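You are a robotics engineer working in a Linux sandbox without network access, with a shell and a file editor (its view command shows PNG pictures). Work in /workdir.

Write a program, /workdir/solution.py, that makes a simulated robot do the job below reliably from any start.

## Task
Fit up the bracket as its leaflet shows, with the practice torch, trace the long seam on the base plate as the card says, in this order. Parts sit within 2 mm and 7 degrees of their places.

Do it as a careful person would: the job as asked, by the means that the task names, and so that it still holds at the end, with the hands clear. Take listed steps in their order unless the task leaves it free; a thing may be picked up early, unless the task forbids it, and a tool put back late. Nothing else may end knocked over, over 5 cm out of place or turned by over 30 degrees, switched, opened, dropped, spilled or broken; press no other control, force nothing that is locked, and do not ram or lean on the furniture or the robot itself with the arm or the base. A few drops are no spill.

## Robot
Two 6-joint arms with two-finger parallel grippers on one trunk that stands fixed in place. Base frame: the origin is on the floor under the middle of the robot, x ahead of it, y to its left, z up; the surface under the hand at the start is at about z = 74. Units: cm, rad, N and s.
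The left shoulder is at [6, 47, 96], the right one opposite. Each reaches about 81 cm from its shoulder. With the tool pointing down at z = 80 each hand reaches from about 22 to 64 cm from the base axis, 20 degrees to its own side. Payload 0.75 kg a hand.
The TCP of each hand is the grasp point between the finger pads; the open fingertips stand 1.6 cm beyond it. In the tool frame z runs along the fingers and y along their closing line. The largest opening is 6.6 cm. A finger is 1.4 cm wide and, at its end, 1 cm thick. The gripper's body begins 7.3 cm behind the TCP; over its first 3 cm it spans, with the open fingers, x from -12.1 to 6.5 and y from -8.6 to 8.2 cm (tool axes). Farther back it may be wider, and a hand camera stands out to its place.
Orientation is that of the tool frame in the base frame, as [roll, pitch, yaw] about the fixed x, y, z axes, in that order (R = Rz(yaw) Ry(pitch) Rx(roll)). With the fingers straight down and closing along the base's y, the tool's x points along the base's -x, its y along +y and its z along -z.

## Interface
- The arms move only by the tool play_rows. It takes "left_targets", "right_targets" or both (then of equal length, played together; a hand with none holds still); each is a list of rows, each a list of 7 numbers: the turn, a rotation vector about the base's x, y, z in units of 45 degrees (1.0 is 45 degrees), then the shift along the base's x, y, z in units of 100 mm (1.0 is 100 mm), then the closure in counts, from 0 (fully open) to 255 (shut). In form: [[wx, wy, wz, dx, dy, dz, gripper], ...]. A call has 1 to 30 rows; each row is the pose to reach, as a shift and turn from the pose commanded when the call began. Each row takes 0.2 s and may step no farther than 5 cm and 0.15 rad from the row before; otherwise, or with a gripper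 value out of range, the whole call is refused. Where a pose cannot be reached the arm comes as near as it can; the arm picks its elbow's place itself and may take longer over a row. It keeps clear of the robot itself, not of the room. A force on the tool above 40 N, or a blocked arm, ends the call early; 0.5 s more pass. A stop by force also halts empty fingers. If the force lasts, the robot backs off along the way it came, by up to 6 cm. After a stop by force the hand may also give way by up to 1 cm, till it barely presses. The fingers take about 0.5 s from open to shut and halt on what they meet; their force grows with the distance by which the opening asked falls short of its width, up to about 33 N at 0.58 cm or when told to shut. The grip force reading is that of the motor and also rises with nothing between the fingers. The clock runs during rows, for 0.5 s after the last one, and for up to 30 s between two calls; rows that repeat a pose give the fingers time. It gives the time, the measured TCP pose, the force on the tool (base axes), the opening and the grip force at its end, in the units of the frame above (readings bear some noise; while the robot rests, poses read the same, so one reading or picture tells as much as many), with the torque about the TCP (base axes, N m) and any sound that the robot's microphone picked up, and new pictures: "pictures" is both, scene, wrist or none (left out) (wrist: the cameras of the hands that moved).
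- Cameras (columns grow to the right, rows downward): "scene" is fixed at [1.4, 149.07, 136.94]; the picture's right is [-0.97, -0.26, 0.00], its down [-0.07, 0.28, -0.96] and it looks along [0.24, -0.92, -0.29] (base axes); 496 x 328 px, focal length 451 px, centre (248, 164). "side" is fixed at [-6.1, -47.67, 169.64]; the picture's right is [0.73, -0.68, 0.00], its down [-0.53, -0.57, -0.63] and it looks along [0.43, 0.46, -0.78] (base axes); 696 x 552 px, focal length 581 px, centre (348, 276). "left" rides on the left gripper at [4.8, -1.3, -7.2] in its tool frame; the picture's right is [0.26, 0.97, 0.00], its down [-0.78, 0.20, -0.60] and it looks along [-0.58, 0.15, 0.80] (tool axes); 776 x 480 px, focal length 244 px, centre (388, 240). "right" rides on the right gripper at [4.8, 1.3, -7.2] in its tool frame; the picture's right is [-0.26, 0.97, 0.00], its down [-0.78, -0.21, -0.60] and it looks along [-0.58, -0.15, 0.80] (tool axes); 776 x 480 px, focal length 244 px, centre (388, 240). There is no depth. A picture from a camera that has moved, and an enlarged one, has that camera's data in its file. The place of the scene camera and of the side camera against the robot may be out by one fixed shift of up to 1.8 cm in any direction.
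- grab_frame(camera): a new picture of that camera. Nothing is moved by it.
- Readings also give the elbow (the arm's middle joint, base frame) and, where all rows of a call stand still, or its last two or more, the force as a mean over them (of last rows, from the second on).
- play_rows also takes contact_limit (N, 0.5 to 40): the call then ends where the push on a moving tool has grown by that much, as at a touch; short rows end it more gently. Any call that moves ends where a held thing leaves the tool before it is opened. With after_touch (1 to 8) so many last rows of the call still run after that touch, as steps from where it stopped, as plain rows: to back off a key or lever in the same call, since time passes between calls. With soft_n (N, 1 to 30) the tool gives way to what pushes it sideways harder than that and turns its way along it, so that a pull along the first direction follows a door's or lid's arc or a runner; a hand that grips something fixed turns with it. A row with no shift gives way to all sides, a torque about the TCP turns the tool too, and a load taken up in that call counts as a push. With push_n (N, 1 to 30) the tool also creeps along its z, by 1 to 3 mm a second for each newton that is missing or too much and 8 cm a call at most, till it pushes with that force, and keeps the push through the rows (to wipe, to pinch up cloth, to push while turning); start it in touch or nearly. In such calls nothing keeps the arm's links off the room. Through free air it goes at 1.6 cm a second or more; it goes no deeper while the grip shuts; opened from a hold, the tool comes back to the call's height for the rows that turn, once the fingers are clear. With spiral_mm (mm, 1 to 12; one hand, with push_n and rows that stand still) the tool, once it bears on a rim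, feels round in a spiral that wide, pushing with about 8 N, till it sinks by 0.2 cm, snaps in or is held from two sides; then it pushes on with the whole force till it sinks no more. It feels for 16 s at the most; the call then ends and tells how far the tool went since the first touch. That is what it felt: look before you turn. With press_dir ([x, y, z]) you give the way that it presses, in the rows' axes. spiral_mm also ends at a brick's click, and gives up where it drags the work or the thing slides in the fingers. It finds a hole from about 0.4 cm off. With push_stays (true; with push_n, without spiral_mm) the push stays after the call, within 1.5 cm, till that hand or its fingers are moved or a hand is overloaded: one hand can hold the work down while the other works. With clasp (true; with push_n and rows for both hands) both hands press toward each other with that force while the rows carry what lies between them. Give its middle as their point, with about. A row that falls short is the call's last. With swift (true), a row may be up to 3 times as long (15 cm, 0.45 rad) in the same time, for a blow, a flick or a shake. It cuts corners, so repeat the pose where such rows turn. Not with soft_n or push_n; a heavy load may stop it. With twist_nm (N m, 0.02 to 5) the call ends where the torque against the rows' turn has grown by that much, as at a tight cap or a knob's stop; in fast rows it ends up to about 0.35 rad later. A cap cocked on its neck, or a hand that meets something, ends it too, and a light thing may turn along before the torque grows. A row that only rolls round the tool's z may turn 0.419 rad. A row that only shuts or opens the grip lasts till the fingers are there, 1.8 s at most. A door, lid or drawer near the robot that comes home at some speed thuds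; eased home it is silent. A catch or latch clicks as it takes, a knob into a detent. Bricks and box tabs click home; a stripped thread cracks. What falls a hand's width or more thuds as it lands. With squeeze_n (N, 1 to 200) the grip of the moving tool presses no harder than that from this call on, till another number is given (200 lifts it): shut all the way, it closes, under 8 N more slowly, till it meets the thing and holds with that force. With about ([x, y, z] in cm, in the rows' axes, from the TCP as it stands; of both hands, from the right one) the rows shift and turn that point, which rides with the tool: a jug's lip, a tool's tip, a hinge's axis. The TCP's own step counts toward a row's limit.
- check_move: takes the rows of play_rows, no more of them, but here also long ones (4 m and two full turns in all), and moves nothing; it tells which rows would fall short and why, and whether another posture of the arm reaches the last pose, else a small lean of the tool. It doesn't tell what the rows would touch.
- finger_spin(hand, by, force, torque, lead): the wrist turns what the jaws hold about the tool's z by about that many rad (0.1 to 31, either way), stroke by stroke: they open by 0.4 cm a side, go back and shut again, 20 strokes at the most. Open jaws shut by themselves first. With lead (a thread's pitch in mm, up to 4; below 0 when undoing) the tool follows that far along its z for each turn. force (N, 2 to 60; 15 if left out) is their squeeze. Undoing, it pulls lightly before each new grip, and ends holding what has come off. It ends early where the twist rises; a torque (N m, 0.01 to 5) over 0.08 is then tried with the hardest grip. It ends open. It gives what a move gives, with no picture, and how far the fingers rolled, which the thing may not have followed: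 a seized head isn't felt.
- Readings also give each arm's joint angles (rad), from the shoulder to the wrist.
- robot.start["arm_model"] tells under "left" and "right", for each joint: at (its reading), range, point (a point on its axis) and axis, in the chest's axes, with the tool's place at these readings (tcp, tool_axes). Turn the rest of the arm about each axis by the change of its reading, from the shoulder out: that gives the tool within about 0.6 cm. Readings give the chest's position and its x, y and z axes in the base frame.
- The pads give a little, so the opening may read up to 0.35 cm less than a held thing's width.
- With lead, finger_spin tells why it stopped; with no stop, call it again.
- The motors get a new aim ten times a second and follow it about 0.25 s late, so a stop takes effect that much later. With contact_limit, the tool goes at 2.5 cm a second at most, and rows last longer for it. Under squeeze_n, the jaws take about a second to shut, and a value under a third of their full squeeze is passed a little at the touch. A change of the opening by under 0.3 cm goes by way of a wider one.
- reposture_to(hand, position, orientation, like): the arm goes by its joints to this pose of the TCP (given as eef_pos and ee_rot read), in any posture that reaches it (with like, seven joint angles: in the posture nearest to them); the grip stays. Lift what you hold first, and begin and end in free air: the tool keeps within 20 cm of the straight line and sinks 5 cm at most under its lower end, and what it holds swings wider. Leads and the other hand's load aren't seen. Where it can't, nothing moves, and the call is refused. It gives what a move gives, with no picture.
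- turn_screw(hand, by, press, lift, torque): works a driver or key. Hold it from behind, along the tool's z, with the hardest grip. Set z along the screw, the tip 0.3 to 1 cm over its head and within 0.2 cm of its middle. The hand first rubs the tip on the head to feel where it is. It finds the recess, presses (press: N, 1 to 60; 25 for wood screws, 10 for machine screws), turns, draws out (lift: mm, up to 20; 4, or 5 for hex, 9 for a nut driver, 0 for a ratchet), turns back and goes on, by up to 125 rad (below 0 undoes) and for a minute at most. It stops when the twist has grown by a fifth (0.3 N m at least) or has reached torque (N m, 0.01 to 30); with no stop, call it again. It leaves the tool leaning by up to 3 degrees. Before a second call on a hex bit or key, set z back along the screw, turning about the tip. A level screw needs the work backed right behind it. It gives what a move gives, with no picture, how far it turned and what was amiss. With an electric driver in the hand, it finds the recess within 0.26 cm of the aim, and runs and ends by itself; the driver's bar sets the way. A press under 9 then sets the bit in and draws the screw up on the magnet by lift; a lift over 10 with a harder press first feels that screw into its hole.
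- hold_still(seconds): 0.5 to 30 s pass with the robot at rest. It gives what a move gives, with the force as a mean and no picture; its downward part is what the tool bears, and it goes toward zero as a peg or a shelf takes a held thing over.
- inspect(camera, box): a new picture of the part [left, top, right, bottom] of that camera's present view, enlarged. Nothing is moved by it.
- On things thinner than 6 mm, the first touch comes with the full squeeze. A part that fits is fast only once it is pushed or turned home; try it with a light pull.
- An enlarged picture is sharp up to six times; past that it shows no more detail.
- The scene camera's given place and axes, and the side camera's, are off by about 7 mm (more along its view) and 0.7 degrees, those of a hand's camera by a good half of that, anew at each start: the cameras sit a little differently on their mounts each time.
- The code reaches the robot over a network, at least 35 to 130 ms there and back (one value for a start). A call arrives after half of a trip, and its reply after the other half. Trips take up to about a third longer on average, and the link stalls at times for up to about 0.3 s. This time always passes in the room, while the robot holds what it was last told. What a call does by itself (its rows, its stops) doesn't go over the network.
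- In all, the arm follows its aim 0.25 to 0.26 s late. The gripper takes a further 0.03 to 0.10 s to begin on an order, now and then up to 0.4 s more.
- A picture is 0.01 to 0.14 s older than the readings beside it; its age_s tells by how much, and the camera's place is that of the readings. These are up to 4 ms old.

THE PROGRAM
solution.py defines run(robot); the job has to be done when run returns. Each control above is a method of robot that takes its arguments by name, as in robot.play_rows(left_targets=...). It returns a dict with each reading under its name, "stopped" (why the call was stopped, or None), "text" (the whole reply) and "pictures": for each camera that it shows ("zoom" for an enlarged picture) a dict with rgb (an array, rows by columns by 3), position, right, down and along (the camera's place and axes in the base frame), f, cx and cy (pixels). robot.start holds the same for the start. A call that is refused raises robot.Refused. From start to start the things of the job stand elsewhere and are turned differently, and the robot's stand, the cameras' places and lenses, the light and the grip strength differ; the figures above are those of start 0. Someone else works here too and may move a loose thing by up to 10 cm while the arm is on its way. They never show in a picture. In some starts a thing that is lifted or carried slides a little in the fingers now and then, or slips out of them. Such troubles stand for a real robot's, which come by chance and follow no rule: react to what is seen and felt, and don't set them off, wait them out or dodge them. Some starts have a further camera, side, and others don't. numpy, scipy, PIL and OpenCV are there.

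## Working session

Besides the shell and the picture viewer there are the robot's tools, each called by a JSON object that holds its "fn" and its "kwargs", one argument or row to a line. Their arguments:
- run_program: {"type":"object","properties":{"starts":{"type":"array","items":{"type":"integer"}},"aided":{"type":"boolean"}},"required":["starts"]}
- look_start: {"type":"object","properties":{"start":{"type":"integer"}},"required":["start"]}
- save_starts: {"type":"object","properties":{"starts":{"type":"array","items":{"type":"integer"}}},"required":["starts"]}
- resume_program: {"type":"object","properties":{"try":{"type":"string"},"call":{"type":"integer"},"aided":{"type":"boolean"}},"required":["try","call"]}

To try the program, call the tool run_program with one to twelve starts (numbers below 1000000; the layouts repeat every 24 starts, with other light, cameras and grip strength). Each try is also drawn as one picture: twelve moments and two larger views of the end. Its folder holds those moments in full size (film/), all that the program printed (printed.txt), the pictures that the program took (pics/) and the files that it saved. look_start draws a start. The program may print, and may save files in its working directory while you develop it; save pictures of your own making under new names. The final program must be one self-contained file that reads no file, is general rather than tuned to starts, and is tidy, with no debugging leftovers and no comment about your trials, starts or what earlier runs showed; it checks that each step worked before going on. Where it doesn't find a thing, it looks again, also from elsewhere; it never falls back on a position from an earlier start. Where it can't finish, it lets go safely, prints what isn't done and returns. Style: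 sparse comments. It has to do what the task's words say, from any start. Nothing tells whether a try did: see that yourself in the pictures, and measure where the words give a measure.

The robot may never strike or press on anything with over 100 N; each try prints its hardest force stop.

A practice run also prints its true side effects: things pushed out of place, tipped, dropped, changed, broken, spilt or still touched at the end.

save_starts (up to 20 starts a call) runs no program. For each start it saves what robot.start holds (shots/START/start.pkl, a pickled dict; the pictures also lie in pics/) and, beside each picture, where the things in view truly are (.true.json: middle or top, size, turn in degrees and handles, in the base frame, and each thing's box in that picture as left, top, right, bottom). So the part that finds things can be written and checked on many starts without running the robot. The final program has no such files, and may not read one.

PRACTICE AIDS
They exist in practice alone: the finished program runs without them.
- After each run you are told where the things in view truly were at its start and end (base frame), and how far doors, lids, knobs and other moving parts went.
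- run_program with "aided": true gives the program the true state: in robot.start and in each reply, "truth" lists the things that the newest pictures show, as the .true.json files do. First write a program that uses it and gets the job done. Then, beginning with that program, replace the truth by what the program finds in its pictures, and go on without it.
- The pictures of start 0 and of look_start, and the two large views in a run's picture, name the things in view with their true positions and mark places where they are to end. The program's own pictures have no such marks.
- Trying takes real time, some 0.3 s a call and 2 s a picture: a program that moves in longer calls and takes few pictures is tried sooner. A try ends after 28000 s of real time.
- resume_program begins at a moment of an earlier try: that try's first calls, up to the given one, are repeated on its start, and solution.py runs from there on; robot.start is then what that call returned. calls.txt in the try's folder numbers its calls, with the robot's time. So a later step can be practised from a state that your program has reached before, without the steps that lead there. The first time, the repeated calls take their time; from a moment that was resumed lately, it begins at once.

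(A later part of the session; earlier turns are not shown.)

```bash
cd /workdir; cat src/a_geom.py src/b_models.py src/c_arm.py src/d_belief.py
```

```text
"""Fits up the bracket in its jig, then traces the long seam with the practice torch."""
import contextlib
import copy
import functools
import itertools
from collections import namedtuple

import cv2
import numpy as np
from scipy.linalg import block_diag
from scipy.sparse.csgraph import dijkstra
from scipy.spatial import ConvexHull, KDTree
from scipy.spatial.transform import Rotation

HANDS = ('left', 'right')
TABLE = 74.0
EX, EY, EZ = np.eye(3)
norm = np.linalg.norm
rad = np.radians


class Trouble(Exception):
    """A step did not work."""


class Lost(Trouble):
    """The named thing is not where it was thought to be."""


# ---------------------------------------------------------------- geometry

def unit(v):
    v = np.asarray(v, float)
    return v / np.maximum(norm(v, axis=-1, keepdims=True), 1e-12)


def skew(v):
    return np.cross(np.eye(3), np.asarray(v)[..., None, :])


def rot(v):
    angle, k = norm(v, axis=-1)[..., None, None], skew(unit(v))
    return np.eye(3) + np.sin(angle) * k + (1 - np.cos(angle)) * k @ k


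def rotvec(R):
    return Rotation.from_matrix(R).as_rotvec()


def turn_onto(a, b):
    axis = np.cross(a, b) + 1e-9 * np.cross(a, [0.6, 0.7, 0.4])
    return rot(unit(axis) * np.arctan2(norm(axis), np.dot(a, b)))


def pose(p=(0, 0, 0), R=np.eye(3)):
    T = np.zeros(np.broadcast_shapes(np.shape(p)[:-1], R.shape[:-2]) + (4, 4))
    T[..., :3, :3], T[..., :3, 3], T[..., 3, 3] = R, p, 1
    return T


def spun(axis, angles):
    return pose(R=rot(np.multiply.outer(angles, axis)))


def inv(T):
    R = np.swapaxes(T[..., :3, :3], -1, -2)
    return pose(-(R @ T[..., :3, 3:])[..., 0], R)


def apply(T, points):
    turned = np.asarray(points, float) @ np.swapaxes(T[..., :3, :3], -1, -2)
    return turned + (T[..., None, :3, 3] if np.ndim(points) > 1 else T[..., :3, 3])


def shifted(T, step):
    return pose(T[..., :3, 3] + step, T[..., :3, :3])


def nudge(twist):
    return pose(twist[..., 3:], rot(twist[..., :3]))


def twist_of(T):
    return np.r_[rotvec(T[:3, :3]), T[:3, 3]]


def adjoint(T):
    A = np.zeros((6, 6))
    A[:3, :3] = A[3:, 3:] = T[:3, :3]
    A[3:, :3] = skew(T[:3, 3]) @ T[:3, :3]
    return A


def gap(A, B):
    """Distance and angle between poses."""
    cos = ((A[..., :3, :3] * B[..., :3, :3]).sum((-1, -2)) - 1) / 2
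    return norm(A[..., :3, 3] - B[..., :3, 3], axis=-1), np.arccos(np.clip(cos, -1, 1))


def between(A, B, count):
    """Poses on the straight way from A (left out) to B."""
    share = np.arange(1, count + 1)[:, None] / count
    R = rot(share * rotvec(B[:3, :3] @ A[:3, :3].T)) @ A[:3, :3]
    return pose(A[:3, 3] + share * (B[:3, 3] - A[:3, 3]), R)


def tool_axes(along, closing):
    x = unit(np.cross(closing, along))
    z = np.broadcast_to(unit(along), x.shape)
    return np.stack([x, np.cross(z, x), z], -1)


def grid(*values):
    return np.array(list(itertools.product(*values)), float)


def ring(centre, axis, radius, count=20):
    R = turn_onto(EZ, unit(axis))
    a = np.arange(count) * 2 * np.pi / count
    return np.asarray(centre) + radius * np.stack([np.cos(a), np.sin(a)], 1) @ R[:, :2].T


def rod(a, b, ra, rb=None, count=20):
    axis = np.subtract(b, a)
    return np.vstack([ring(a, axis, ra, count), ring(b, axis, rb or ra, count)])


def oblong(x0, x1, y0, y1, z):
    return np.array([[x0, y0, z], [x1, y0, z], [x1, y1, z], [x0, y1, z]], float)


def slab(outline, thickness=0.5):
    return np.array([[x, side * thickness / 2, z] for x, z in outline for side in (-1, 1)])


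class Shape:
    """Convex solids, which hide and collide, and points on the edges that pictures show."""

    def __init__(self, pitch=0.1):
        self.pitch, self.planes, self.corners = pitch, [], np.zeros((0, 3))
        self.marks, self.faces, self.paints = np.zeros((0, 15)), [], {}

    def edge(self, a, b, n1, n2, smooth=False, slop=0.02, tint=0):
        count = max(1, int(norm(b - a) / self.pitch))
        at = a + (np.arange(count)[:, None] + 0.5) / count * (b - a)
        rest = np.tile(np.r_[unit(b - a), n1, n2, smooth, slop, tint], (count, 1))
        self.marks = np.vstack([self.marks, np.hstack([at, rest])])
        return self

    def solid(self, points, slop=0.02, tint=0, smooth=False):
        hull = ConvexHull(points)
        planes = np.vstack([hull.equations, np.c_[np.eye(3), -points.max(0)], np.c_[-np.eye(3), points.min(0)]])
        self.planes.append(planes[np.unique(planes.round(5) + 0.0, axis=0, return_index=True)[1]])
        self.corners = np.vstack([self.corners, points[hull.vertices]])
        self.faces.extend(points[hull.simplices])
        normals = hull.equations[:, :3]
        for i, others in enumerate(hull.neighbors if slop else []):
            for k, j in enumerate(others):
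                cos = normals[i] @ normals[j]
                if i < j and cos < 0.9999:
                    a, b = points[np.delete(hull.simplices[i], k)]
                    self.edge(a, b, normals[i], normals[j], smooth or cos > 0.5, slop, tint)
        return self

    def tube(self, path, radius, slop, count=20):
        """A bent rod, of which only the silhouette shows."""
        for a, b in zip(np.array(path), np.array(path[1:])):
            starts, ends = np.split(rod(a, b, radius, count=count), 2)
            sides = unit(starts + np.roll(starts, 1, 0) - 2 * a)
            for k in range(count):
                self.edge(starts[k], ends[k], sides[k], sides[(k + 1) % count], True, slop)
            self.solid(rod(a, b, radius - 0.02, count=8), None)
        return self

    def outline(self, points, normal, slop=0.02):
        for a, b in zip(points, np.roll(points, 1, 0)):
            self.edge(a, b, normal, normal, slop=slop)
        return self

    def paint(self, tint, points):
        """Points that show a tint, or do not where it is negative."""
        self.paints[tint] = np.array(points, float)
        return self

    def skin(self, spacing):
        """Points all over the surface, the outermost first."""
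        points = [self.corners]
        for face in self.faces:
            count = int(norm(face - np.roll(face, 1, 0), axis=1).max() / spacing * 2) + 1
            points.append(np.array([[i, j, count - i - j] for i in range(count + 1) for j in range(count + 1 - i)]) @ face / count)
        points = np.vstack(points)
        first = len(self.corners)
        points[first:] = points[first:][np.argsort(-norm(points[first:] - points.mean(0), axis=1))]
        tree, keep = KDTree(points), np.ones(len(points), bool)
        for i in range(len(points)):
            if keep[i]:
                keep[tree.query_ball_point(points[i], spacing * 0.8)] = False
                keep[i] = True
        return points[keep]


# ---------------------------------------------------------------- the things, in their own frames (cm)

RED, BLUE, TEAL, COPPER, YELLOW, CREAM, STEEL, BLACK = range(1, 9)
BLOCK_TOP = 2.8
PIN_HOLES = (-9.7, 9.7)
SLOTS = [(-6.11, -5.5, -1.46, 0.25), (-4.66, -2.15, 1.29, 1.9), (1.35, 3.86, 1.29, 1.9), (6.83, 7.44, -1.86, 0.85)]
NOZZLE = unit([0, 1, -1])
TIP = np.array([0, 17.35, -6.95])


def jig_shape():
    s = Shape()
    s.solid(np.vstack([grid((-13.47, 13.47), (-5.46, 5.46), (0, 0.9)), oblong(-13.37, 13.37, -5.38, 5.38, 1)]), 0.06, BLUE)
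    s.outline(oblong(-5, 5, -5.2, -3.8, 1), EZ, 0.03).paint(BLUE, grid((-6.5, 0, 6.5), (-2.5, 4), (1,)))
    for k in (-1, 1):
        s.solid(grid((8.4 * k, 11.8 * k), (-3.7, 3.7), (1, BLOCK_TOP)))
        s.outline(ring([9.7 * k, 0, BLOCK_TOP], EZ, 0.48), EZ)
        profile = [(0, 0), (0.65, 0), (0.65, 0.78), (0.31, 0.78), (0, 0.38)]
        s.solid(np.array([[(11.08 + a) * k, y, BLOCK_TOP + z] for a, z in profile for y in (-1.2, 1.2)]), 0.04)
        for side in (-1, 1):
            s.solid(np.array([[x * k, (2.98 + a) * side, BLOCK_TOP + z] for a, z in profile for x in (9.2, 10.8)]), 0.04)
    return s


def board_shape():
    s = Shape(0.15).solid(grid((-12, 12), (-14.5, 14.5), (0, 1.2)), 0.04, CREAM)
    s.paint(CREAM, grid((-10, 0, 10), (-3, 7), (1.2,))).paint(-CREAM, ring([0, 0, 0], EZ, 19, 8))
    for k in (-1, 1):
        s.solid(grid((8.0 * k, 9.0 * k), (-13.0, -6.0), (1.2, 2.4)), 0.04)
        s.solid(rod([9.5 * k, 1.5, 1.2], [9.5 * k, 1.5, 3.4], 0.9), 0.04)
        s.outline(ring([9.5 * k, 1.5, 3.4], EZ, 0.47), EZ, 0.04)
    return s


def base_shape():
    s = Shape().solid(grid((-11, 11), (-2.9, 2.9), (-0.3, 0.3))).paint(STEEL, grid((-8.3, 0, 8.3), (-1.7, 1.7), (0,)))
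    for k in (-1, 1):
        for slot in SLOTS:
            s.outline(oblong(*slot, 0.3 * k), EZ * k)
        for x in PIN_HOLES:
            s.outline(ring([x, 0, 0.3 * k], EZ, 0.48), EZ * k)
    return s


def plate_shape(outline, tabs):
    s = Shape().solid(slab(outline)).paint(STEEL, (slab(outline)[::2] + slab(outline).mean(0)) / 2)
    for a, b in tabs:
        foot = grid((a + 0.12, b - 0.12), (-0.15, 0.15), (-0.6,))
        s.solid(np.vstack([grid((a, b), (-0.25, 0.25), (0, -0.35)), foot]), 0.04)
    return s


def pin_shape():
    s = Shape(0.05).solid(np.vstack([rod([0, 0, 0], [0, 0, 2.25], 0.89), ring([0, 0, 2.4], EZ, 0.8)]), 0.03, RED)
    s.paint(RED, grid((-0.3, 0.3), (0,), (0.5, 1.9)))
    return s.solid(np.vstack([rod([0, 0, 0], [0, 0, -1.85], 0.4), ring([0, 0, -2], EZ, 0.28)]), 0.03)


def torch_shape():
    s = Shape()
    ball = unit(np.array([v for v in itertools.product((-1, 0, 1), repeat=3) if any(v)]))
    s.solid((grid((-0.67, 0.67), (-5.5, 5.37), (-0.94, 0.94))[:, None] + 0.82 * ball).reshape(-1, 3), 0.04, TEAL, smooth=True)
    s.solid(rod([0, -6.2, 0], [0, -8.5, 0], 1.41, 1.1), 0.06, smooth=True)
    s.solid(rod([0, 6, 0], [0, 7.1, 0], 1.0), None)
    back = [TIP - NOZZLE * d for d in (7.19, 3.1, 1.38, 0.15)]
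    s.tube([[0, 7.1, 0], [0, 8.9, 0], [0, 10, -0.12], [0, 11, -0.62], back[0]], 0.68, 0.05)
    s.solid(np.vstack([rod(back[0], back[1], 0.95), ring(back[2], NOZZLE, 0.685)]), 0.03, COPPER)
    s.paint(TEAL, grid((0,), (-5, -2, 2, 5), (0,))).paint(COPPER, [TIP - NOZZLE * d for d in (2.5, 4.3, 6.2)])
    return s.solid(np.vstack([rod(back[2], back[3], 0.195, count=12), ring(TIP, NOZZLE, 0.08, 12)]), 0.02, YELLOW, True)


def rest_shape():
    s = Shape(0.15).solid(grid((-4, 4), (-7, 7), (0, 0.4)), 0.06)
    for k in (-1, 1):
        s.solid(grid((-2.2, 2.2), (4.8 * k, 5.6 * k), (0.4, 6.6)), 0.06)
        for side in (-1, 1):
            prong = [(1.7, 6.6), (2.2, 6.6), (1.7, 7.8), (2.4, 9.8), (2.9, 9.7)]
            s.solid(np.array([[x * side, y * k, z] for x, z in prong for y in (4.8, 5.6)]), 0.1)
    return s.paint(BLACK, oblong(-3, 3, -5.5, 5.5, 0.4)).paint(-BLACK, ring([0, 0, 0], EZ, 10, 6) * [0.8, 1, 1])


def sign_shape(width):
    """A printed card that leans back on its foot."""
    def face(across, up):
        return np.array([[x * width / 2, -9.6 + 13.9 * y, 0.2 + 26.2 * y] for x, y in grid(across, up)])

    s = Shape(0.4).solid(np.vstack([face((-1, 1), (0, 1)) + 0.1 * EY, oblong(-width / 2, width / 2, -9.5, 9.6, 0)]), None)
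    s.outline(face((-1, 1), (0, 1))[[0, 1, 3, 2]], unit([0, -26.2, 13.9]), 0.15)
    s.paint(CREAM, face((-0.85, 0, 0.85), (0.08, 0.45, 0.8))).paint(-CREAM, face((-1.12, -0.4, 0.4, 1.12), (-0.1, 1.08)))
    return s.paint(YELLOW if width < 40 else -YELLOW, face((-0.9, -0.3, 0.3, 0.9), (0.9, 0.97)))


def finger_shape(side):
    """A finger, with its pad in the plane y = 0."""
    p = np.array([[0.94, -0.01, 1.47], [-0.04, -0.03, 1.43], [-2.165, 0.56, -4.5], [1.67, 0.44, -2.5],
                  [0.305, 0.17, -0.285], [-1.19, 0.575, -4.5], [0.74, 0.395, -2.5], [0.91, 0.14, 1.55],
                  [1.72, 1.9, -2.5], [-0.04, 0.14, 1.5], [-2.6, 0.7, -5.8], [-2.6, 2.6, -5.8], [1.9, 0.6, -3.5],
                  [1.9, 2.3, -3.5]]) * [1, side, 1]
    s = Shape()
    for a, b in ((0, 1), (1, 2), (0, 3), (4, 5), (4, 6)):
        s.edge(p[a], p[b], -EY * side, -EY * side)
    s.edge(p[7], p[8], EX, EX)
    return s, Shape().solid(p, None).solid(KNUCKLE * [1, side, 1], None)


KNUCKLE = np.array([[x, y, z] for x, z in ((1.8, -3.3), (2.65, -4.6), (2.7, -5.5), (2.3, -6.3), (1.6, -7.3), (-2.6, -7.3),
                                           (-2.6, -5.5)) for y in (0.65, 2.6)])
FINGERS = {side: finger_shape(side) for side in (-1, 1)}
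FINGER_BULK = {side: Shape().solid(np.array([[x, y * side, z] for z, xs, ys in (
    (1.6, (-0.7, 0.9), (0, 1.0)), (-1.6, (-1.2, 1.5), (0, 1.6)), (-3.5, (-1.9, 1.9), (0.5, 2.3)),
    (-5.5, (-2.6, 2.7), (0.65, 2.6)), (-7.3, (-2.6, 2.3), (0.65, 2.6))) for x in xs for y in ys]), None) for side in (-1, 1)}
GUSSET = [(-1.85, 0), (1.85, 0), (1.85, 5.15), (0.83, 5.15), (-1.85, 1.4)]
END_PLATE = [(-2.6, 0), (2.6, 0), (2.6, 6.6), (-0.07, 6.6), (-2.6, 3.4)]
WEB = [(-7.2, 0), (7.2, 0), (7.2, 6), (-7.2, 6)]
SHAPES = {
    'jig': jig_shape(), 'board': board_shape(), 'base': base_shape(), 'pin': pin_shape(), 'torch': torch_shape(),
    'rest': rest_shape(), 'leaflet': sign_shape(42), 'card': sign_shape(30),
    'web': plate_shape(WEB, [(-4.2, -1.8), (1.8, 4.2)]),
    'gusset': plate_shape(GUSSET, [(-0.8, 0.8)]),
    'end': plate_shape(END_PLATE, [(-1.8, 0.8)]),
}
FIXTURES = ('jig', 'card', 'leaflet', 'board', 'rest')
WEIGHT = {'base': 5.9, 'web': 3.4, 'gusset': 0.55, 'end': 1.2, 'pin': 0.2, 'torch': 3.8}
ACROSS = rot(EZ * np.pi / 2)
ON_BOARD = {'base': pose([0, -9.5, 2.7]), 'web': pose([0, 12, 1.2]),
            'gusset': pose([-3.2, 1.5, 1.2], ACROSS), 'end': pose([3.2, 2.0, 1.2], ACROSS)}
SKINS = {kind: SHAPES[kind].skin(0.9) for kind in ('base', 'pin', 'torch', 'web', 'gusset', 'end')}


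def kind_of(name):
    return name.split()[0]


def shape_of(name):
    return SHAPES[kind_of(name)]


# ---------------------------------------------------------------- the arms

SHOULDER = {'left': np.array([6, 47, 96.0]), 'right': np.array([6, -47, 96.0])}
LINKS = np.array([[0, 0, 0], [5.95, 0, 30], [0, 0, 20], [0, 0, 10], [0, 0, 10.47], [0, 0, 9.51]])
AXES = (2, 1, 1, 2, 1, 2)
LOW = np.array([-2.0, -1.2, 0.42, -2.8, 0.12, -3.0])
HIGH = np.array([2.0, 1.2, 2.9, 2.8, 2.15, 3.0])
MASSES = np.array([0, 0.8, 0.32, 0.41, 0.12, 0.7])
FRICTION = np.array([0.0028, 0.007, 0.0015, 0.003, 0.0025, 0.003])
FRICTION_PER_LOAD = np.array([0, 0.0018, 0.0014, 0, 0, 0])
SAG = np.array([0, 0.0033, 0.0021, 0.011, 0, 0])
SAG_PER_LOAD = np.array([0, 0.0078, 0.0025, 0.016, 0.016, 0])
MOST_LIFT = 10.8
WOBBLE = np.array([0.004, 0.08])
USUAL_POSTURES = np.array([[0.6, 0.7, 1.1, 0, 1.3, 0.6], [0.7, 0.1, 1.7, 0, 1.3, 0.7]])


def other(hand):
    return HANDS[hand == 'left']


def spin(axis, angles):
    R = np.zeros(np.shape(angles) + (3, 3))
    i, j = (axis + 1) % 3, (axis + 2) % 3
    R[..., axis, axis] = 1
    R[..., i, i] = R[..., j, j] = np.cos(angles)
    R[..., j, i] = np.sin(angles)
    R[..., i, j] = -np.sin(angles)
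    return R


def chain(hand, q):
    """For joint angles (..., 6): the tool's pose, and each joint's place and axis."""
    q = np.asarray(q, float)
    R, p = np.eye(3), np.broadcast_to(SHOULDER[hand], q.shape[:-1] + (3,))
    places, axes = [], []
    for j, axis in enumerate(AXES):
        R = R @ spin(axis, q[..., j])
        places.append(p)
        axes.append(R[..., axis])
        p = p + R @ LINKS[j]
    return pose(p, R), np.stack(places, -2), np.stack(axes, -2)


def tool_at(hand, q):
    return chain(hand, q)[0]


def joints_for(hand, T):
    """Joint angles for tool poses (..., 4, 4); NaN where the arm is too short."""
    upper, fore, crook = norm(LINKS[1]), 30.0, np.arctan2(LINKS[1, 0], LINKS[1, 2])
    w = T[..., :3, 3] - T[..., :3, 2] * LINKS[4:, 2].sum() - SHOULDER[hand]
    cos = ((w ** 2).sum(-1) - upper ** 2 - fore ** 2) / (2 * upper * fore)
    bend = np.arccos(np.where(abs(cos) <= 1, cos, np.nan))
    waist = np.arctan2(w[..., 1], w[..., 0])
    lean = np.arctan2(norm(w[..., :2], axis=-1), w[..., 2]) - np.arctan2(fore * np.sin(bend), upper + fore * cos)
    M = np.swapaxes(spin(2, waist) @ spin(1, lean + bend), -1, -2) @ T[..., :3, :3]
    return np.stack([waist, lean - crook, bend + crook, np.arctan2(M[..., 1, 2], M[..., 0, 2]),
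                     np.arccos(np.clip(M[..., 2, 2], -1, 1)), np.arctan2(M[..., 2, 1], -M[..., 2, 0])], -1)


def leeway(q):
    """How far the joints stay from their limits and from the stretched postures; below 0 out of reach."""
    return np.nan_to_num(np.minimum(q - LOW, HIGH - q).min(-1), nan=-1)


def gravity(T, places, axes):
    """The torque (N m) that the arm's weight puts on each joint."""
    centres = np.concatenate([(places[..., 1:, :] + places[..., :-1, :]) / 2, apply(T, [[-1.2, 0, -9.5]])], -2)
    beyond = np.triu(np.ones((6, 6))) * MASSES
    moments = beyond @ centres - beyond.sum(1)[:, None] * places
    return (axes * np.cross(moments, -0.0981 * EZ)).sum(-1)


def tool_error(hand, q, errors):
    """The twist from the tool as read to the true tool, for error parameters (..., 36) of unit spread."""
    T, places, axes = chain(hand, q)
    load = gravity(T, places, axes)
    offset, give, play, lean, stand, mount = np.moveaxis(errors.reshape(errors.shape[:-1] + (6, 6)), -2, 0)
    slip = (0.015 * offset + give * (load - [0, 7, 3.3, 0, 0, 0]) * [0, 0.002, 0.003, 0.02, 0.02, 0.02]
            + play * np.tanh(load / 0.05) * [0, 0, 0, 0.01, 0.01, 0.01])
    turn = ((slip + 0.02 * lean)[..., None] * axes).sum(-2) + 0.025 * stand[..., :3]
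    shift = (slip[..., None] * np.cross(axes, T[..., None, :3, 3] - places)).sum(-2) + 0.6 * stand[..., 3:]
    own = np.stack([turn, shift], -2) @ T[..., :3, :3]
    return own.reshape(own.shape[:-2] + (6,)) + mount * [0.02, 0.02, 0.035, 0.2, 0.2, 0.2]


def burdens(hand, q, weight):
    """The torques of the arm's own weight, and of a weight in its hand."""
    T, places, axes = chain(hand, q)
    return gravity(T, places, axes), weight / 100 * (axes * np.cross(EZ, T[..., None, :3, 3] - places)).sum(-1)


def shoulder_load(hand, q, weight):
    return sum(burdens(hand, q, weight))[..., 1]


def joint_lag(hand, q, way, weight):
    """How far the command leads a joint that comes to rest after turning that way."""
    own, load = burdens(hand, q, weight)
    return way * (FRICTION + FRICTION_PER_LOAD * abs(own + load)) - SAG * own - SAG_PER_LOAD * load


def jacobian(hand, q, point):
    """How the joints turn the tool and shift that point of it."""
    T, places, axes = chain(hand, q)
    return np.c_[axes, np.cross(axes, apply(T, point) - places)].T


def sparing(hand, start, path, weight):
    """The path, with the tool pitching instead wherever the shoulder would have to lift too much."""
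    path, before, angles = path.copy(), start[1], np.linspace(-0.4, 0.4, 321)
    for q in path:
        if q[1] < before and shoulder_load(hand, q, weight) > MOST_LIFT + 0.3:
            T, _, axes = chain(hand, q)
            options = joints_for(hand, T @ pose(1.5 * EZ) @ spun(axes[1] @ T[:3, :3], angles) @ pose(-1.5 * EZ))
            cost = abs(options - q).max(1) + 40 * (before - options[:, 1]).clip(0)
            q[:] = options[np.where(leeway(options) > -0.1, cost, np.inf).argmin()] if leeway(q) > -0.1 else q
        before = q[1]
    return path


# ---------------------------------------------------------------- what is known, and how well

class Belief:
    """A Kalman filter over a tree of frames. Each frame's error is a twist in its own axes."""

    def __init__(self):
        self.parent, self.local, self.span, self.values = {}, {}, {}, {}
        self.P = np.zeros((0, 0))

    def saved(self):
        return copy.deepcopy(vars(self))

    def restore(self, state):
        vars(self).update(copy.deepcopy(state))

    def claim(self, name, size):
        if name not in self.span:
            self.span[name] = slice(len(self.P), len(self.P) + size)
            self.P = np.pad(self.P, (0, size))
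        span = self.span[name]
        self.P[span] = self.P[:, span] = 0
        return span

    def put(self, name, parent, T, turn, shift):
        """Start a frame afresh; its spreads are given along the parent's axes."""
        self.claim(name, 6)
        self.parent[name], self.local[name] = parent, T
        self.loosen(name, turn, shift, pose(R=T[:3, :3].T))

    def fix(self, name, parent, T):
        self.parent[name], self.local[name] = parent, T

    def unknowns(self, name, size):
        span = self.claim(name, size)
        self.P[span, span], self.values[name] = np.eye(size), np.zeros(size)

    def rewrite(self, name, J):
        """The frame's error becomes J times the present errors."""
        span, rows = self.span[name], J @ self.P
        self.P[span], self.P[:, span] = rows, rows.T
        self.P[span, span] = rows @ J.T

    def attach(self, name, parent):
        T, J = self.relative(name, parent)
        self.rewrite(name, J)
        self.fix(name, parent, T)

    def loosen(self, name, turn, shift, about=np.eye(4)):
        A = adjoint(about) * np.r_[np.broadcast_to(turn, 3), np.broadcast_to(shift, 3)]
        self.P[self.span[name], self.span[name]] += A @ A.T

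    def frame(self, name, step=None):
        """The pose of a frame, and the base-frame twist that each error gives it."""
        if name is None:
            return np.eye(4), np.zeros((6, len(self.P)))
        T, J = self.frame(self.parent[name], step)
        T = T @ self.local[name]
        if name in self.span:
            if step is not None:
                T = T @ nudge(step[self.span[name]])
            J[:, self.span[name]] += adjoint(T)
        return T, J

    def where(self, name, seen_from=None):
        return inv(self.frame(seen_from)[0]) @ self.frame(name)[0]

    def relative(self, name, seen_from, step=None):
        (A, JA), (B, JB) = self.frame(seen_from, step), self.frame(name, step)
        return inv(A) @ B, adjoint(inv(B)) @ (JB - JA)

    def gain(self, H, info):
        PH = self.P @ H.T
        return PH @ np.linalg.solve(np.eye(len(H)) + info @ H @ PH, np.eye(len(H)))

    def accept(self, step, H, info):
        self.P -= self.gain(H, info) @ info @ H @ self.P
        self.P = (self.P + self.P.T) / 2
        for name, span in self.span.items():
            if name in self.values:
                self.values[name] += step[span]
            else:
                self.local[name] = self.local[name] @ nudge(step[span])

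    def measure(self, H, miss, spread):
        info = np.diag(np.broadcast_to(spread, len(H)) ** -2.0)
        self.accept(self.gain(H, info) @ info @ miss, H, info)

    def spread(self, name, seen_from, point=(0, 0, 0)):
        """Covariance of a point of one frame, as seen from another, in the first one's axes."""
        H = (adjoint(pose(-np.asarray(point, float))) @ self.relative(name, seen_from)[1])[3:]
        return H @ self.P @ H.T
```

```bash
cd /workdir; cat src/e_vision.py src/f_body.py
```

```text
# ---------------------------------------------------------------- pictures

def ramp(x, lo, hi):
    return np.clip((x - lo) / (hi - lo), 0, 1)


def tint_of(rgb, tint):
    """How much each pixel looks like that paint, from 0 to 1."""
    r, g, b = np.moveaxis(np.log(rgb + 4.0), -1, 0)
    if tint == RED:
        return ramp(r - g, 0.6, 1.2) * ramp(g - b, 0.6, 0.35) * ramp(r, 3.2, 3.6)
    if tint == BLUE:
        return ramp(b - r, 0.05, 0.45) * ramp(b - g, 0.04, 0.16)
    if tint == TEAL:
        return ramp(g - r, 0.05, 0.45) * ramp(b - g, 0.25, 0.12)
    if tint == COPPER:
        return ramp(r - g, 0.38, 0.6) * ramp(g - b, 0.2, 0.4)
    if tint == YELLOW:
        return ramp(g - b, 0.65, 1.1) * ramp(r - g, 0.5, 0.35)
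    if tint == STEEL:
        return ramp(r - b, 0.48, 0.36) * ramp(r - b, -0.3, -0.2) * ramp(r - g, -0.2, -0.1)
    if tint == BLACK:
        return ramp(g, 4.7, 4.3) * ramp(abs(r - b), 0.4, 0.25)
    return ramp(r - b, 0.48, 0.34) * ramp(r - b, -0.05, 0.05) * ramp(g, 4.1, 4.5)


class Picture:
    def __init__(self, camera, data):
        self.camera, self.rgb, self.f = camera, data['rgb'], data['f']
        self.centre = np.array([data['cx'], data['cy']]) - 0.5
        self.size = np.array(self.rgb.shape[1::-1])
        axes = np.array([data['right'], data['down'], data['along']], float).T
        self.given = pose(data['position'], Rotation.from_matrix(axes).as_matrix())
        self.blurs = {}

    def blurred(self, scale):
        if scale not in self.blurs:
            self.blurs[scale] = cv2.GaussianBlur(self.rgb.astype('f4'), (0, 0), 0.6 * scale)
        return self.blurs[scale]

    def pixels(self, points):
        return points[..., :2] / np.maximum(points[..., 2:], 1e-3) * self.f + self.centre

    def rays(self, pixels):
        return np.concatenate([(pixels - self.centre) / self.f, np.ones(np.shape(pixels)[:-1] + (1,))], -1)

    def shows(self, points, border=3):
        uv = self.pixels(points)
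        return (points[..., 2] > 2) & ((uv > border) & (uv < self.size - border)).all(-1)


def hidden(points, shape, T, margin):
    """Which points (camera axes) lie behind the shape at T, grown by the margin."""
    back = inv(T)
    eye, ends = back[:3, 3], apply(back, points)
    result = np.zeros(len(points), bool)
    for planes in shape.planes:
        start = planes[:, :3] @ eye + planes[:, 3] - margin
        slope = (ends - eye) @ planes[:, :3].T
        t = -start / np.where(abs(slope) < 1e-9, 1e-9, slope)
        enter = np.where(slope < 0, t, 0).max(1)
        result |= np.maximum(enter, 0) < np.where(slope >= 0, t, 1).min(1).clip(max=1)
    return result


def edges_in_view(picture, shape, T, blockers, most=350):
    marks = shape.marks
    view = unit(inv(T)[:3, 3] - marks[:, :3])
    a, b = (marks[:, 6:9] * view).sum(1), (marks[:, 9:12] * view).sum(1)
    rim = (a > 0) != (b > 0)
    keep = np.where(marks[:, 12] > 0, rim, np.maximum(a, b) > 0.1) & picture.shows(apply(T, marks[:, :3]))
    marks = np.c_[marks, rim][keep]
    length = norm(picture.pixels(apply(T, marks[:, :3] + marks[:, 3:6] * shape.pitch))
                  - picture.pixels(apply(T, marks[:, :3])), axis=1)
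    spacing = max(3, length.sum() / most)
    marks = marks[np.diff(np.cumsum(np.r_[spacing / 2, length]) // spacing) > 0]
    for blocker in [(shape, T, -0.015)] + blockers:
        marks = marks[~hidden(apply(T, marks[:, :3]), *blocker)]
    return marks


def project_edges(picture, marks, T):
    """Pixels of edge points, the edges' outward normals, their depths, and how a twist moves them along those."""
    points = apply(T, marks[:, :3])
    uv = picture.pixels(points)
    along = unit(picture.pixels(points + 0.01 * marks[:, 3:6] @ T[:3, :3].T) - uv)
    across = along[:, ::-1] * [1, -1]
    pull = np.c_[across, -(across * points[:, :2]).sum(1) / points[:, 2]] * picture.f / points[:, 2:] @ T[:3, :3]
    side = np.where((pull * (marks[:, 6:9] + marks[:, 9:12])).sum(1) < 0, -1, 1)[:, None]
    return uv, across * side, points[:, 2], np.hstack([np.cross(marks[:, :3], pull), pull]) * side


def edge_peaks(picture, marks, uv, across, scale, reach):
    """How edge-like the picture is at steps across each edge, and the peaks' exact offsets."""
    steps = np.arange(-reach - 2, reach + 3)
    along = across[:, ::-1] * [1, -1]
    profile = 0
    for k in (-2, -1, 0, 1, 2):
        at = (uv + along * k * (0.4 + 0.6 * scale))[:, None] + steps[:, None] * scale * across[:, None]
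        profile = profile + cv2.remap(picture.blurred(scale), at.astype('f4'), None, cv2.INTER_LINEAR,
                                      borderMode=cv2.BORDER_REPLICATE) / 5
    rise = profile[:, 2:] - profile[:, :-2]
    height = norm(rise, axis=-1)
    contrast = norm(rise / (profile[:, 1:-1] + 30), axis=-1)
    strength = contrast ** 2 / (contrast ** 2 + 0.09 ** 2)
    for tint in np.unique(marks[:, 14]):
        rows = (marks[:, 14] == tint) & (marks[:, 15] > 0)
        if tint and rows.any():
            paint = cv2.blur(tint_of(profile[rows], tint), (3, 1))
            paint = np.pad(paint, ((0, 0), (2, 2)), 'edge')
            drop = ramp(paint[:, :-6] - paint[:, 6:], 0, 0.6)
            strength[rows] *= 0.35 + 0.65 * drop if tint in (RED, TEAL, BLUE) else 0.7 + 0.3 * drop
    before, mid, after = height[:, :-2], height[:, 1:-1], height[:, 2:]
    peak = (mid >= before) & (mid > after)
    exact = (before - after) / np.minimum(2 * (before + after - 2 * mid), -1e-6)
    return strength[:, 1:-1] * peak, (steps[2:-2] + exact * peak) * scale


def spread_of(peaks, width):
    radius = int(2.5 * width) + 1
    padded = np.pad(peaks, ((0, 0), (radius, radius)))
    return np.max([padded[:, radius + k:padded.shape[1] - radius + k] * np.exp(-0.5 * (k / width) ** 2)
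                   for k in range(-radius, radius + 1)], 0)


def best_twist(peaks, slopes, mean, cov, rng, count=1200):
    """Annealed search, within the prior, for the twists that lay most edge points on edges."""
    values, vectors = np.linalg.eigh(cov)
    root = vectors * np.sqrt(values.clip(1e-14))
    values, vectors = np.linalg.eigh((slopes @ root).T @ (slopes @ root) / len(slopes))
    values, root = values[-12:].clip(1e-9), root @ vectors[:, -12:]
    gains, offset = (slopes @ root).astype('f4'), (slopes @ mean).astype('f4')
    reach, rows = peaks.shape[1] // 2, np.arange(len(peaks))
    crowd = rng.normal(size=(count * 3, len(values))) * 1.2
    for width in (4, 4, 3, 3, 2.2, 1.6, 1.2, 0.9):
        table = np.pad(spread_of(peaks, width), ((0, 0), (1, 1)), constant_values=0.1)
        table -= 0.6 * cv2.blur(table, (int(width) * 8 + 9, 1))
        at = np.rint(crowd.astype('f4') @ gains.T + offset).astype(int).clip(-reach - 1, reach + 1) + reach + 1
        score = table[rows, at].mean(1) - 0.004 * (crowd ** 2).sum(1)
        elite = crowd[np.argsort(-score)[:40]]
        jitter = rng.normal(size=(count, len(values))) * np.minimum(0.4, 0.35 * width / np.sqrt(values))
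        crowd = np.vstack([elite, elite[rng.integers(40, size=count)] + jitter])
    return mean + root @ elite[0]


def fit(belief, picture, shapes, blockers, rng):
    """Lay the shapes' edges on the picture. Gives the share of each that lies on edges, and the filter's update."""
    eye = picture.camera + ' camera'
    step = np.zeros(len(belief.P))
    window, update, shares = None, None, {}
    for _ in range(7):
        views = {name: belief.relative(name, eye, step) for name in shapes}
        screens = blockers(step)
        seen = {name: edges_in_view(picture, shapes[name], T, [b for n, b in screens if n != name])
                for name, (T, _) in views.items()}
        seen = {name: marks for name, marks in seen.items() if len(marks) >= 10}
        if not seen:
            return {}, None
        parts = [project_edges(picture, marks, views[name][0]) for name, marks in seen.items()]
        marks, H = np.vstack(list(seen.values())), np.vstack([views[name][1] for name in seen])
        uv, across, depth = (np.concatenate([part[k] for part in parts]) for k in range(3))
        slopes = block_diag(*[part[3] for part in parts])
        counts = [len(m) for m in seen.values()]
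        cov = H @ belief.P @ H.T
        if window is None:
            window = 3 * np.percentile(np.sqrt(((slopes @ cov) * slopes).sum(1)), 85) + 3
        scale = int(np.clip(np.ceil(window / 30), 1, 8))
        peaks, offsets = edge_peaks(picture, marks, uv, across, scale, int(min(window / scale, 45)) + 3)
        twist = np.zeros(len(H))
        if window > 5:
            mean = -H @ step
            if update is not None:
                near = slopes.T @ slopes / len(marks) * len(seen) / (window / 3) ** 2
                mean, cov = twist, np.linalg.solve(np.eye(len(H)) + cov @ near, cov)
            some = slice(None, None, len(marks) // 400 + 1)
            twist = best_twist(peaks[some], slopes[some] / scale, mean, (cov + cov.T) / 2, rng)
        noise = np.hypot(0.4 * scale, marks[:, 13] * picture.f / depth)
        independent = np.repeat([min(0.3, 20 / count) for count in counts], counts)
        rows = np.arange(len(marks))
        for slack in (2.5, 2, 1.5, 1.5):
            width = slack * np.maximum(noise, 0.7 * scale)
            votes = peaks * np.exp(-0.5 * ((offsets - (slopes @ twist)[:, None]) / width[:, None]) ** 2)
            best = votes.argmax(1)
            weight = votes[rows, best] * independent / noise ** 2
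            info = slopes.T @ (slopes * weight[:, None])
            total = belief.gain(H, info) @ (slopes.T @ (weight * offsets[rows, best]) + info @ H @ step)
            twist = H @ (total - step)
        step, update = total, (total, H, info)
        shares = {name: (v.mean(), len(v)) for name, v in zip(seen, np.split(votes.max(1), np.cumsum(counts)))}
        moved = abs(slopes @ twist).mean()
        if window <= 5 and moved < 0.3:
            break
        window = max(4 * scale, 0.25 * moved)
    return shares, update


def smoothed(image, width):
    return cv2.GaussianBlur(image.astype('f4'), (0, 0), width)


class Clues:
    """Maps of a picture's edges and paints, for a quick test of many poses."""

    def __init__(self, picture, eye, free, unexplained):
        light = np.log(picture.blurred(1) + 12)
        slope = (cv2.Sobel(light, -1, 1, 0) + 1j * cv2.Sobel(light, -1, 0, 1)) / 8
        edges = (slope ** 2).sum(-1) / (smoothed((abs(slope) ** 2).sum(-1), 1.5) + 0.03 ** 2) * free * unexplained
        self.picture, self.eye, self.free, self.edges = picture, eye, free, np.dstack([edges.real, edges.imag, free])
        self.tint = functools.cache(lambda tint: tint_of(picture.blurred(1), tint))

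    def blur(self, places, step):
        return max(0.5 * step * self.picture.f / norm(places[:, :3, 3].mean(0) - self.eye[:3, 3]), 1.2)

    def sample(self, image, points):
        """Values at points (N, 3, M) in the camera's axes."""
        at = points[:, :2] * (np.float32(self.picture.f) / points[:, 2:].clip(1)) + self.picture.centre.astype('f4')[:, None]
        return np.concatenate([cv2.remap(image, *np.ascontiguousarray(part.swapaxes(0, 1)), cv2.INTER_LINEAR)
                               for part in np.array_split(at, len(at) // 30000 + 1)])

    def painted(self, shape, places, step):
        """How well the picture's paints suit the shape at each place; what it does not show counts a little."""
        T, result = (inv(self.eye) @ places)[:, :3].astype('f4'), 1
        for tint, points in shape.paints.items():
            image = smoothed(((self.tint(tint) if tint > 0 else 1 - self.tint(-tint)) - 0.4) * self.free, self.blur(places, step) / 2)
            result = result * (0.46 + 0.9 * self.sample(image, T @ np.c_[points, np.ones(len(points))].T.astype('f4')).mean(1))
        return result ** len(shape.paints) ** -0.5

    def edged(self, shape, places, step, rng):
        """The same for its edges."""
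        blur, count = self.blur(places, step), int(110 / (1.1 - shape.marks[:, 12].mean()))
        edges = smoothed(self.edges, blur) * np.float32([0.5 + 0.6 * blur, 0.5 + 0.6 * blur, 1])
        marks = shape.marks[((np.arange(count) + rng.uniform(size=count)) * len(shape.marks) / count).astype(int)].astype('f4')
        scores = []
        for part in np.array_split(inv(self.eye) @ places, len(places) // 500 + 1):
            eyes, R = inv(part)[:, :3, 3].astype('f4'), part[:, :3, :3].reshape(-1, 3).astype('f4')
            a, b = (eyes @ n.T > (n * marks[:, :3]).sum(1) for n in (marks[:, 6:9], marks[:, 9:12]))
            p, d = ((R @ v.T).reshape(len(part), 3, -1) for v in (marks[:, :3], marks[:, 3:6]))
            p += part[:, :3, 3:].astype('f4')
            u, v = (d[:, k] - p[:, k] * d[:, 2] / p[:, 2].clip(1) for k in (0, 1))
            found, length = self.sample(edges, p), np.sqrt(u * u + v * v) + 1e-6
            along = (found[..., 0] * (v * v - u * u) - 2 * found[..., 1] * u * v) / length ** 2 + 0.25 * (1 - found[..., 2])
            length *= (a != b) + 0.4 * (a & b & (marks[:, 12] == 0)).astype('f4')
            scores.append((along.clip(-0.2, 1) * length).sum(1) / (length.sum(1) + 1))
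        return np.concatenate(scores)


def distinct(places, merits, points, apart, most):
    """The best of the places, in order, each with one of the points well away from where those before have it."""
    points, chosen, merits = apply(places, points), [], merits.copy()
    while len(chosen) < most and merits.max() > 0:
        chosen.append(merits.argmax())
        merits[norm(points - points[chosen[-1]], axis=-1).max(1) < apart] = 0
    return np.array(chosen, int)


def search(views, kind, places, step, rng):
    """Climb from the likeliest of many places. Gives unlike poses and their merits, the best first."""
    shape, loose = SHAPES[kind], kind not in FIXTURES
    size = norm(np.ptp(shape.corners, axis=0))
    points = np.array([[0, 0, -2], [0, 0, 2.4]]) if kind == 'pin' else np.eye(3) * size / 2
    jitter = np.array([loose * 1.5 / size, loose * 1.5 / size, 2 / size, 1, 1, loose * (len(views) > 1)]) * step / 2
    if not len(places):
        return np.eye(4)[None], np.zeros(1)
    paint = np.mean([view.painted(shape, places, step) for view in views], 0)
    places = places[np.argsort(-paint)[:min(40000, (paint > 0.6 * paint.max()).sum())]]

    def merits(tries, step):
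        return np.mean([view.edged(shape, tries, step, rng) * view.painted(shape, tries, step) for view in views], 0) + 0.2

    merit = merits(places, step)
    for most, shrink in ((150, 1), (100, 0.8), (60, 0.6), (40, 0.45), (30, 0.35), (20, 0.25), (20, 0.2)):
        top = np.argsort(-merit)[:3000]
        places = places[top][distinct(places[top], merit[top], points, step, most)]
        twists = rng.normal(size=(len(places), 40, 6)) * jitter * shrink * (np.arange(40) > 0)[:, None]
        tries = pose(places[:, None, :3, 3] + twists[..., 3:], rot(twists[..., :3]) @ places[:, None, :3, :3])
        merit = merits(tries.reshape(-1, 4, 4), step * shrink).reshape(tries.shape[:2])
        places, merit = tries[np.arange(len(tries)), merit.argmax(1)], merit.max(1)
    best = distinct(places, merit, points, 2 * step, 20)
    return places[best], merit[best] - 0.2


# ---------------------------------------------------------------- the robot's bulk

def palm_shape(side):
    s = Shape().solid(np.vstack([grid((-3.9, 3.5), (-2.5, 2.5), (-10.5, -7.3)),
                                 grid((-2.4, 2.4), (-8.3, 8.3), (-10.5, -7.3))]), None)
    s.solid(rod([0, 0, -10.5], [0, 0, -22.5], 3.7, count=8), None)
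    s.solid(slab([(-12.1, -12.3), (-10.8, -9.8), (-6.3, -11.4), (-3.8, -11.5), (-3.8, -14), (-7.5, -14.4)], 4.6), None)
    return s.solid(grid((3.5, 6.6), (0.2 * side, 2.6 * side), (-10.2, -7.6)), None)


PALM = {'left': palm_shape(-1), 'right': palm_shape(1)}
PALM_SKIN = {hand: np.array([p for p in PALM[hand].skin(1.7) if p[2] > -13] + [p for p in PALM[hand].skin(3.5) if p[2] <= -13])
             for hand in HANDS}
FINGER_SKIN = np.array([p for p in FINGER_BULK[1].skin(0.7) if p[2] > -1] + [p for p in FINGER_BULK[1].skin(1.3) if p[2] <= -1])
LIMB = Shape().solid(rod([0, 0, -2], [0, 0, 31], 4.6, count=8), None)
FOREARM_SKIN = np.vstack([ring([0, 0, z], EZ, 4.6, 6) for z in range(6, 31, 4)])
STAND = Shape().solid(grid((-24, 18.5), (-61, 61), (70, 83.5)), None)
for _hand in HANDS:
    STAND.solid(rod(SHOULDER[_hand] - 13 * EZ, SHOULDER[_hand] + 4 * EZ, 10, 7, 8), None)
MOST_OPEN = 6.6


def hand_skin(hand, opening):
    finger = FINGER_SKIN + EY * opening / 2
    return np.vstack([finger, finger * [1, -1, 1], PALM_SKIN[hand]])


def hand_bulk(hand, T, opening):
    return [(PALM[hand], T)] + [(FINGER_BULK[k], T @ pose(EY * k * opening / 2)) for k in (-1, 1)]


def limbs(hand, q):
    """Poses of the upper arm and the forearm."""
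    _, places, axes = chain(hand, q)
    return [pose(places[..., a, :], tool_axes(places[..., b, :] - places[..., a, :], axes[..., 1, :]))
            for a, b in ((1, 2), (2, 4))]


def distances(points, obstacles, most, floor=TABLE):
    """How far points (..., 3) are from the floor and the obstacles, up to a bound; below 0 inside."""
    flat = points.reshape(-1, 3).astype('f4')
    result = np.minimum(flat[:, 2] - floor, most)
    for shape, T in obstacles:
        corners = apply(T, shape.corners)
        low, high = corners.min(0) - most, corners.max(0) + most
        near = np.flatnonzero(flat[:, 2] < high[2])
        near = near[((flat[near] > low) & (flat[near] < high)).all(1)]
        if len(near):
            local = apply(inv(T), flat[near]).T
            result[near] = np.min([result[near]] + [(p[:, :3] @ local + p[:, 3:]).max(0) for p in shape.planes], 0)
    return result.reshape(points.shape[:-1])
```

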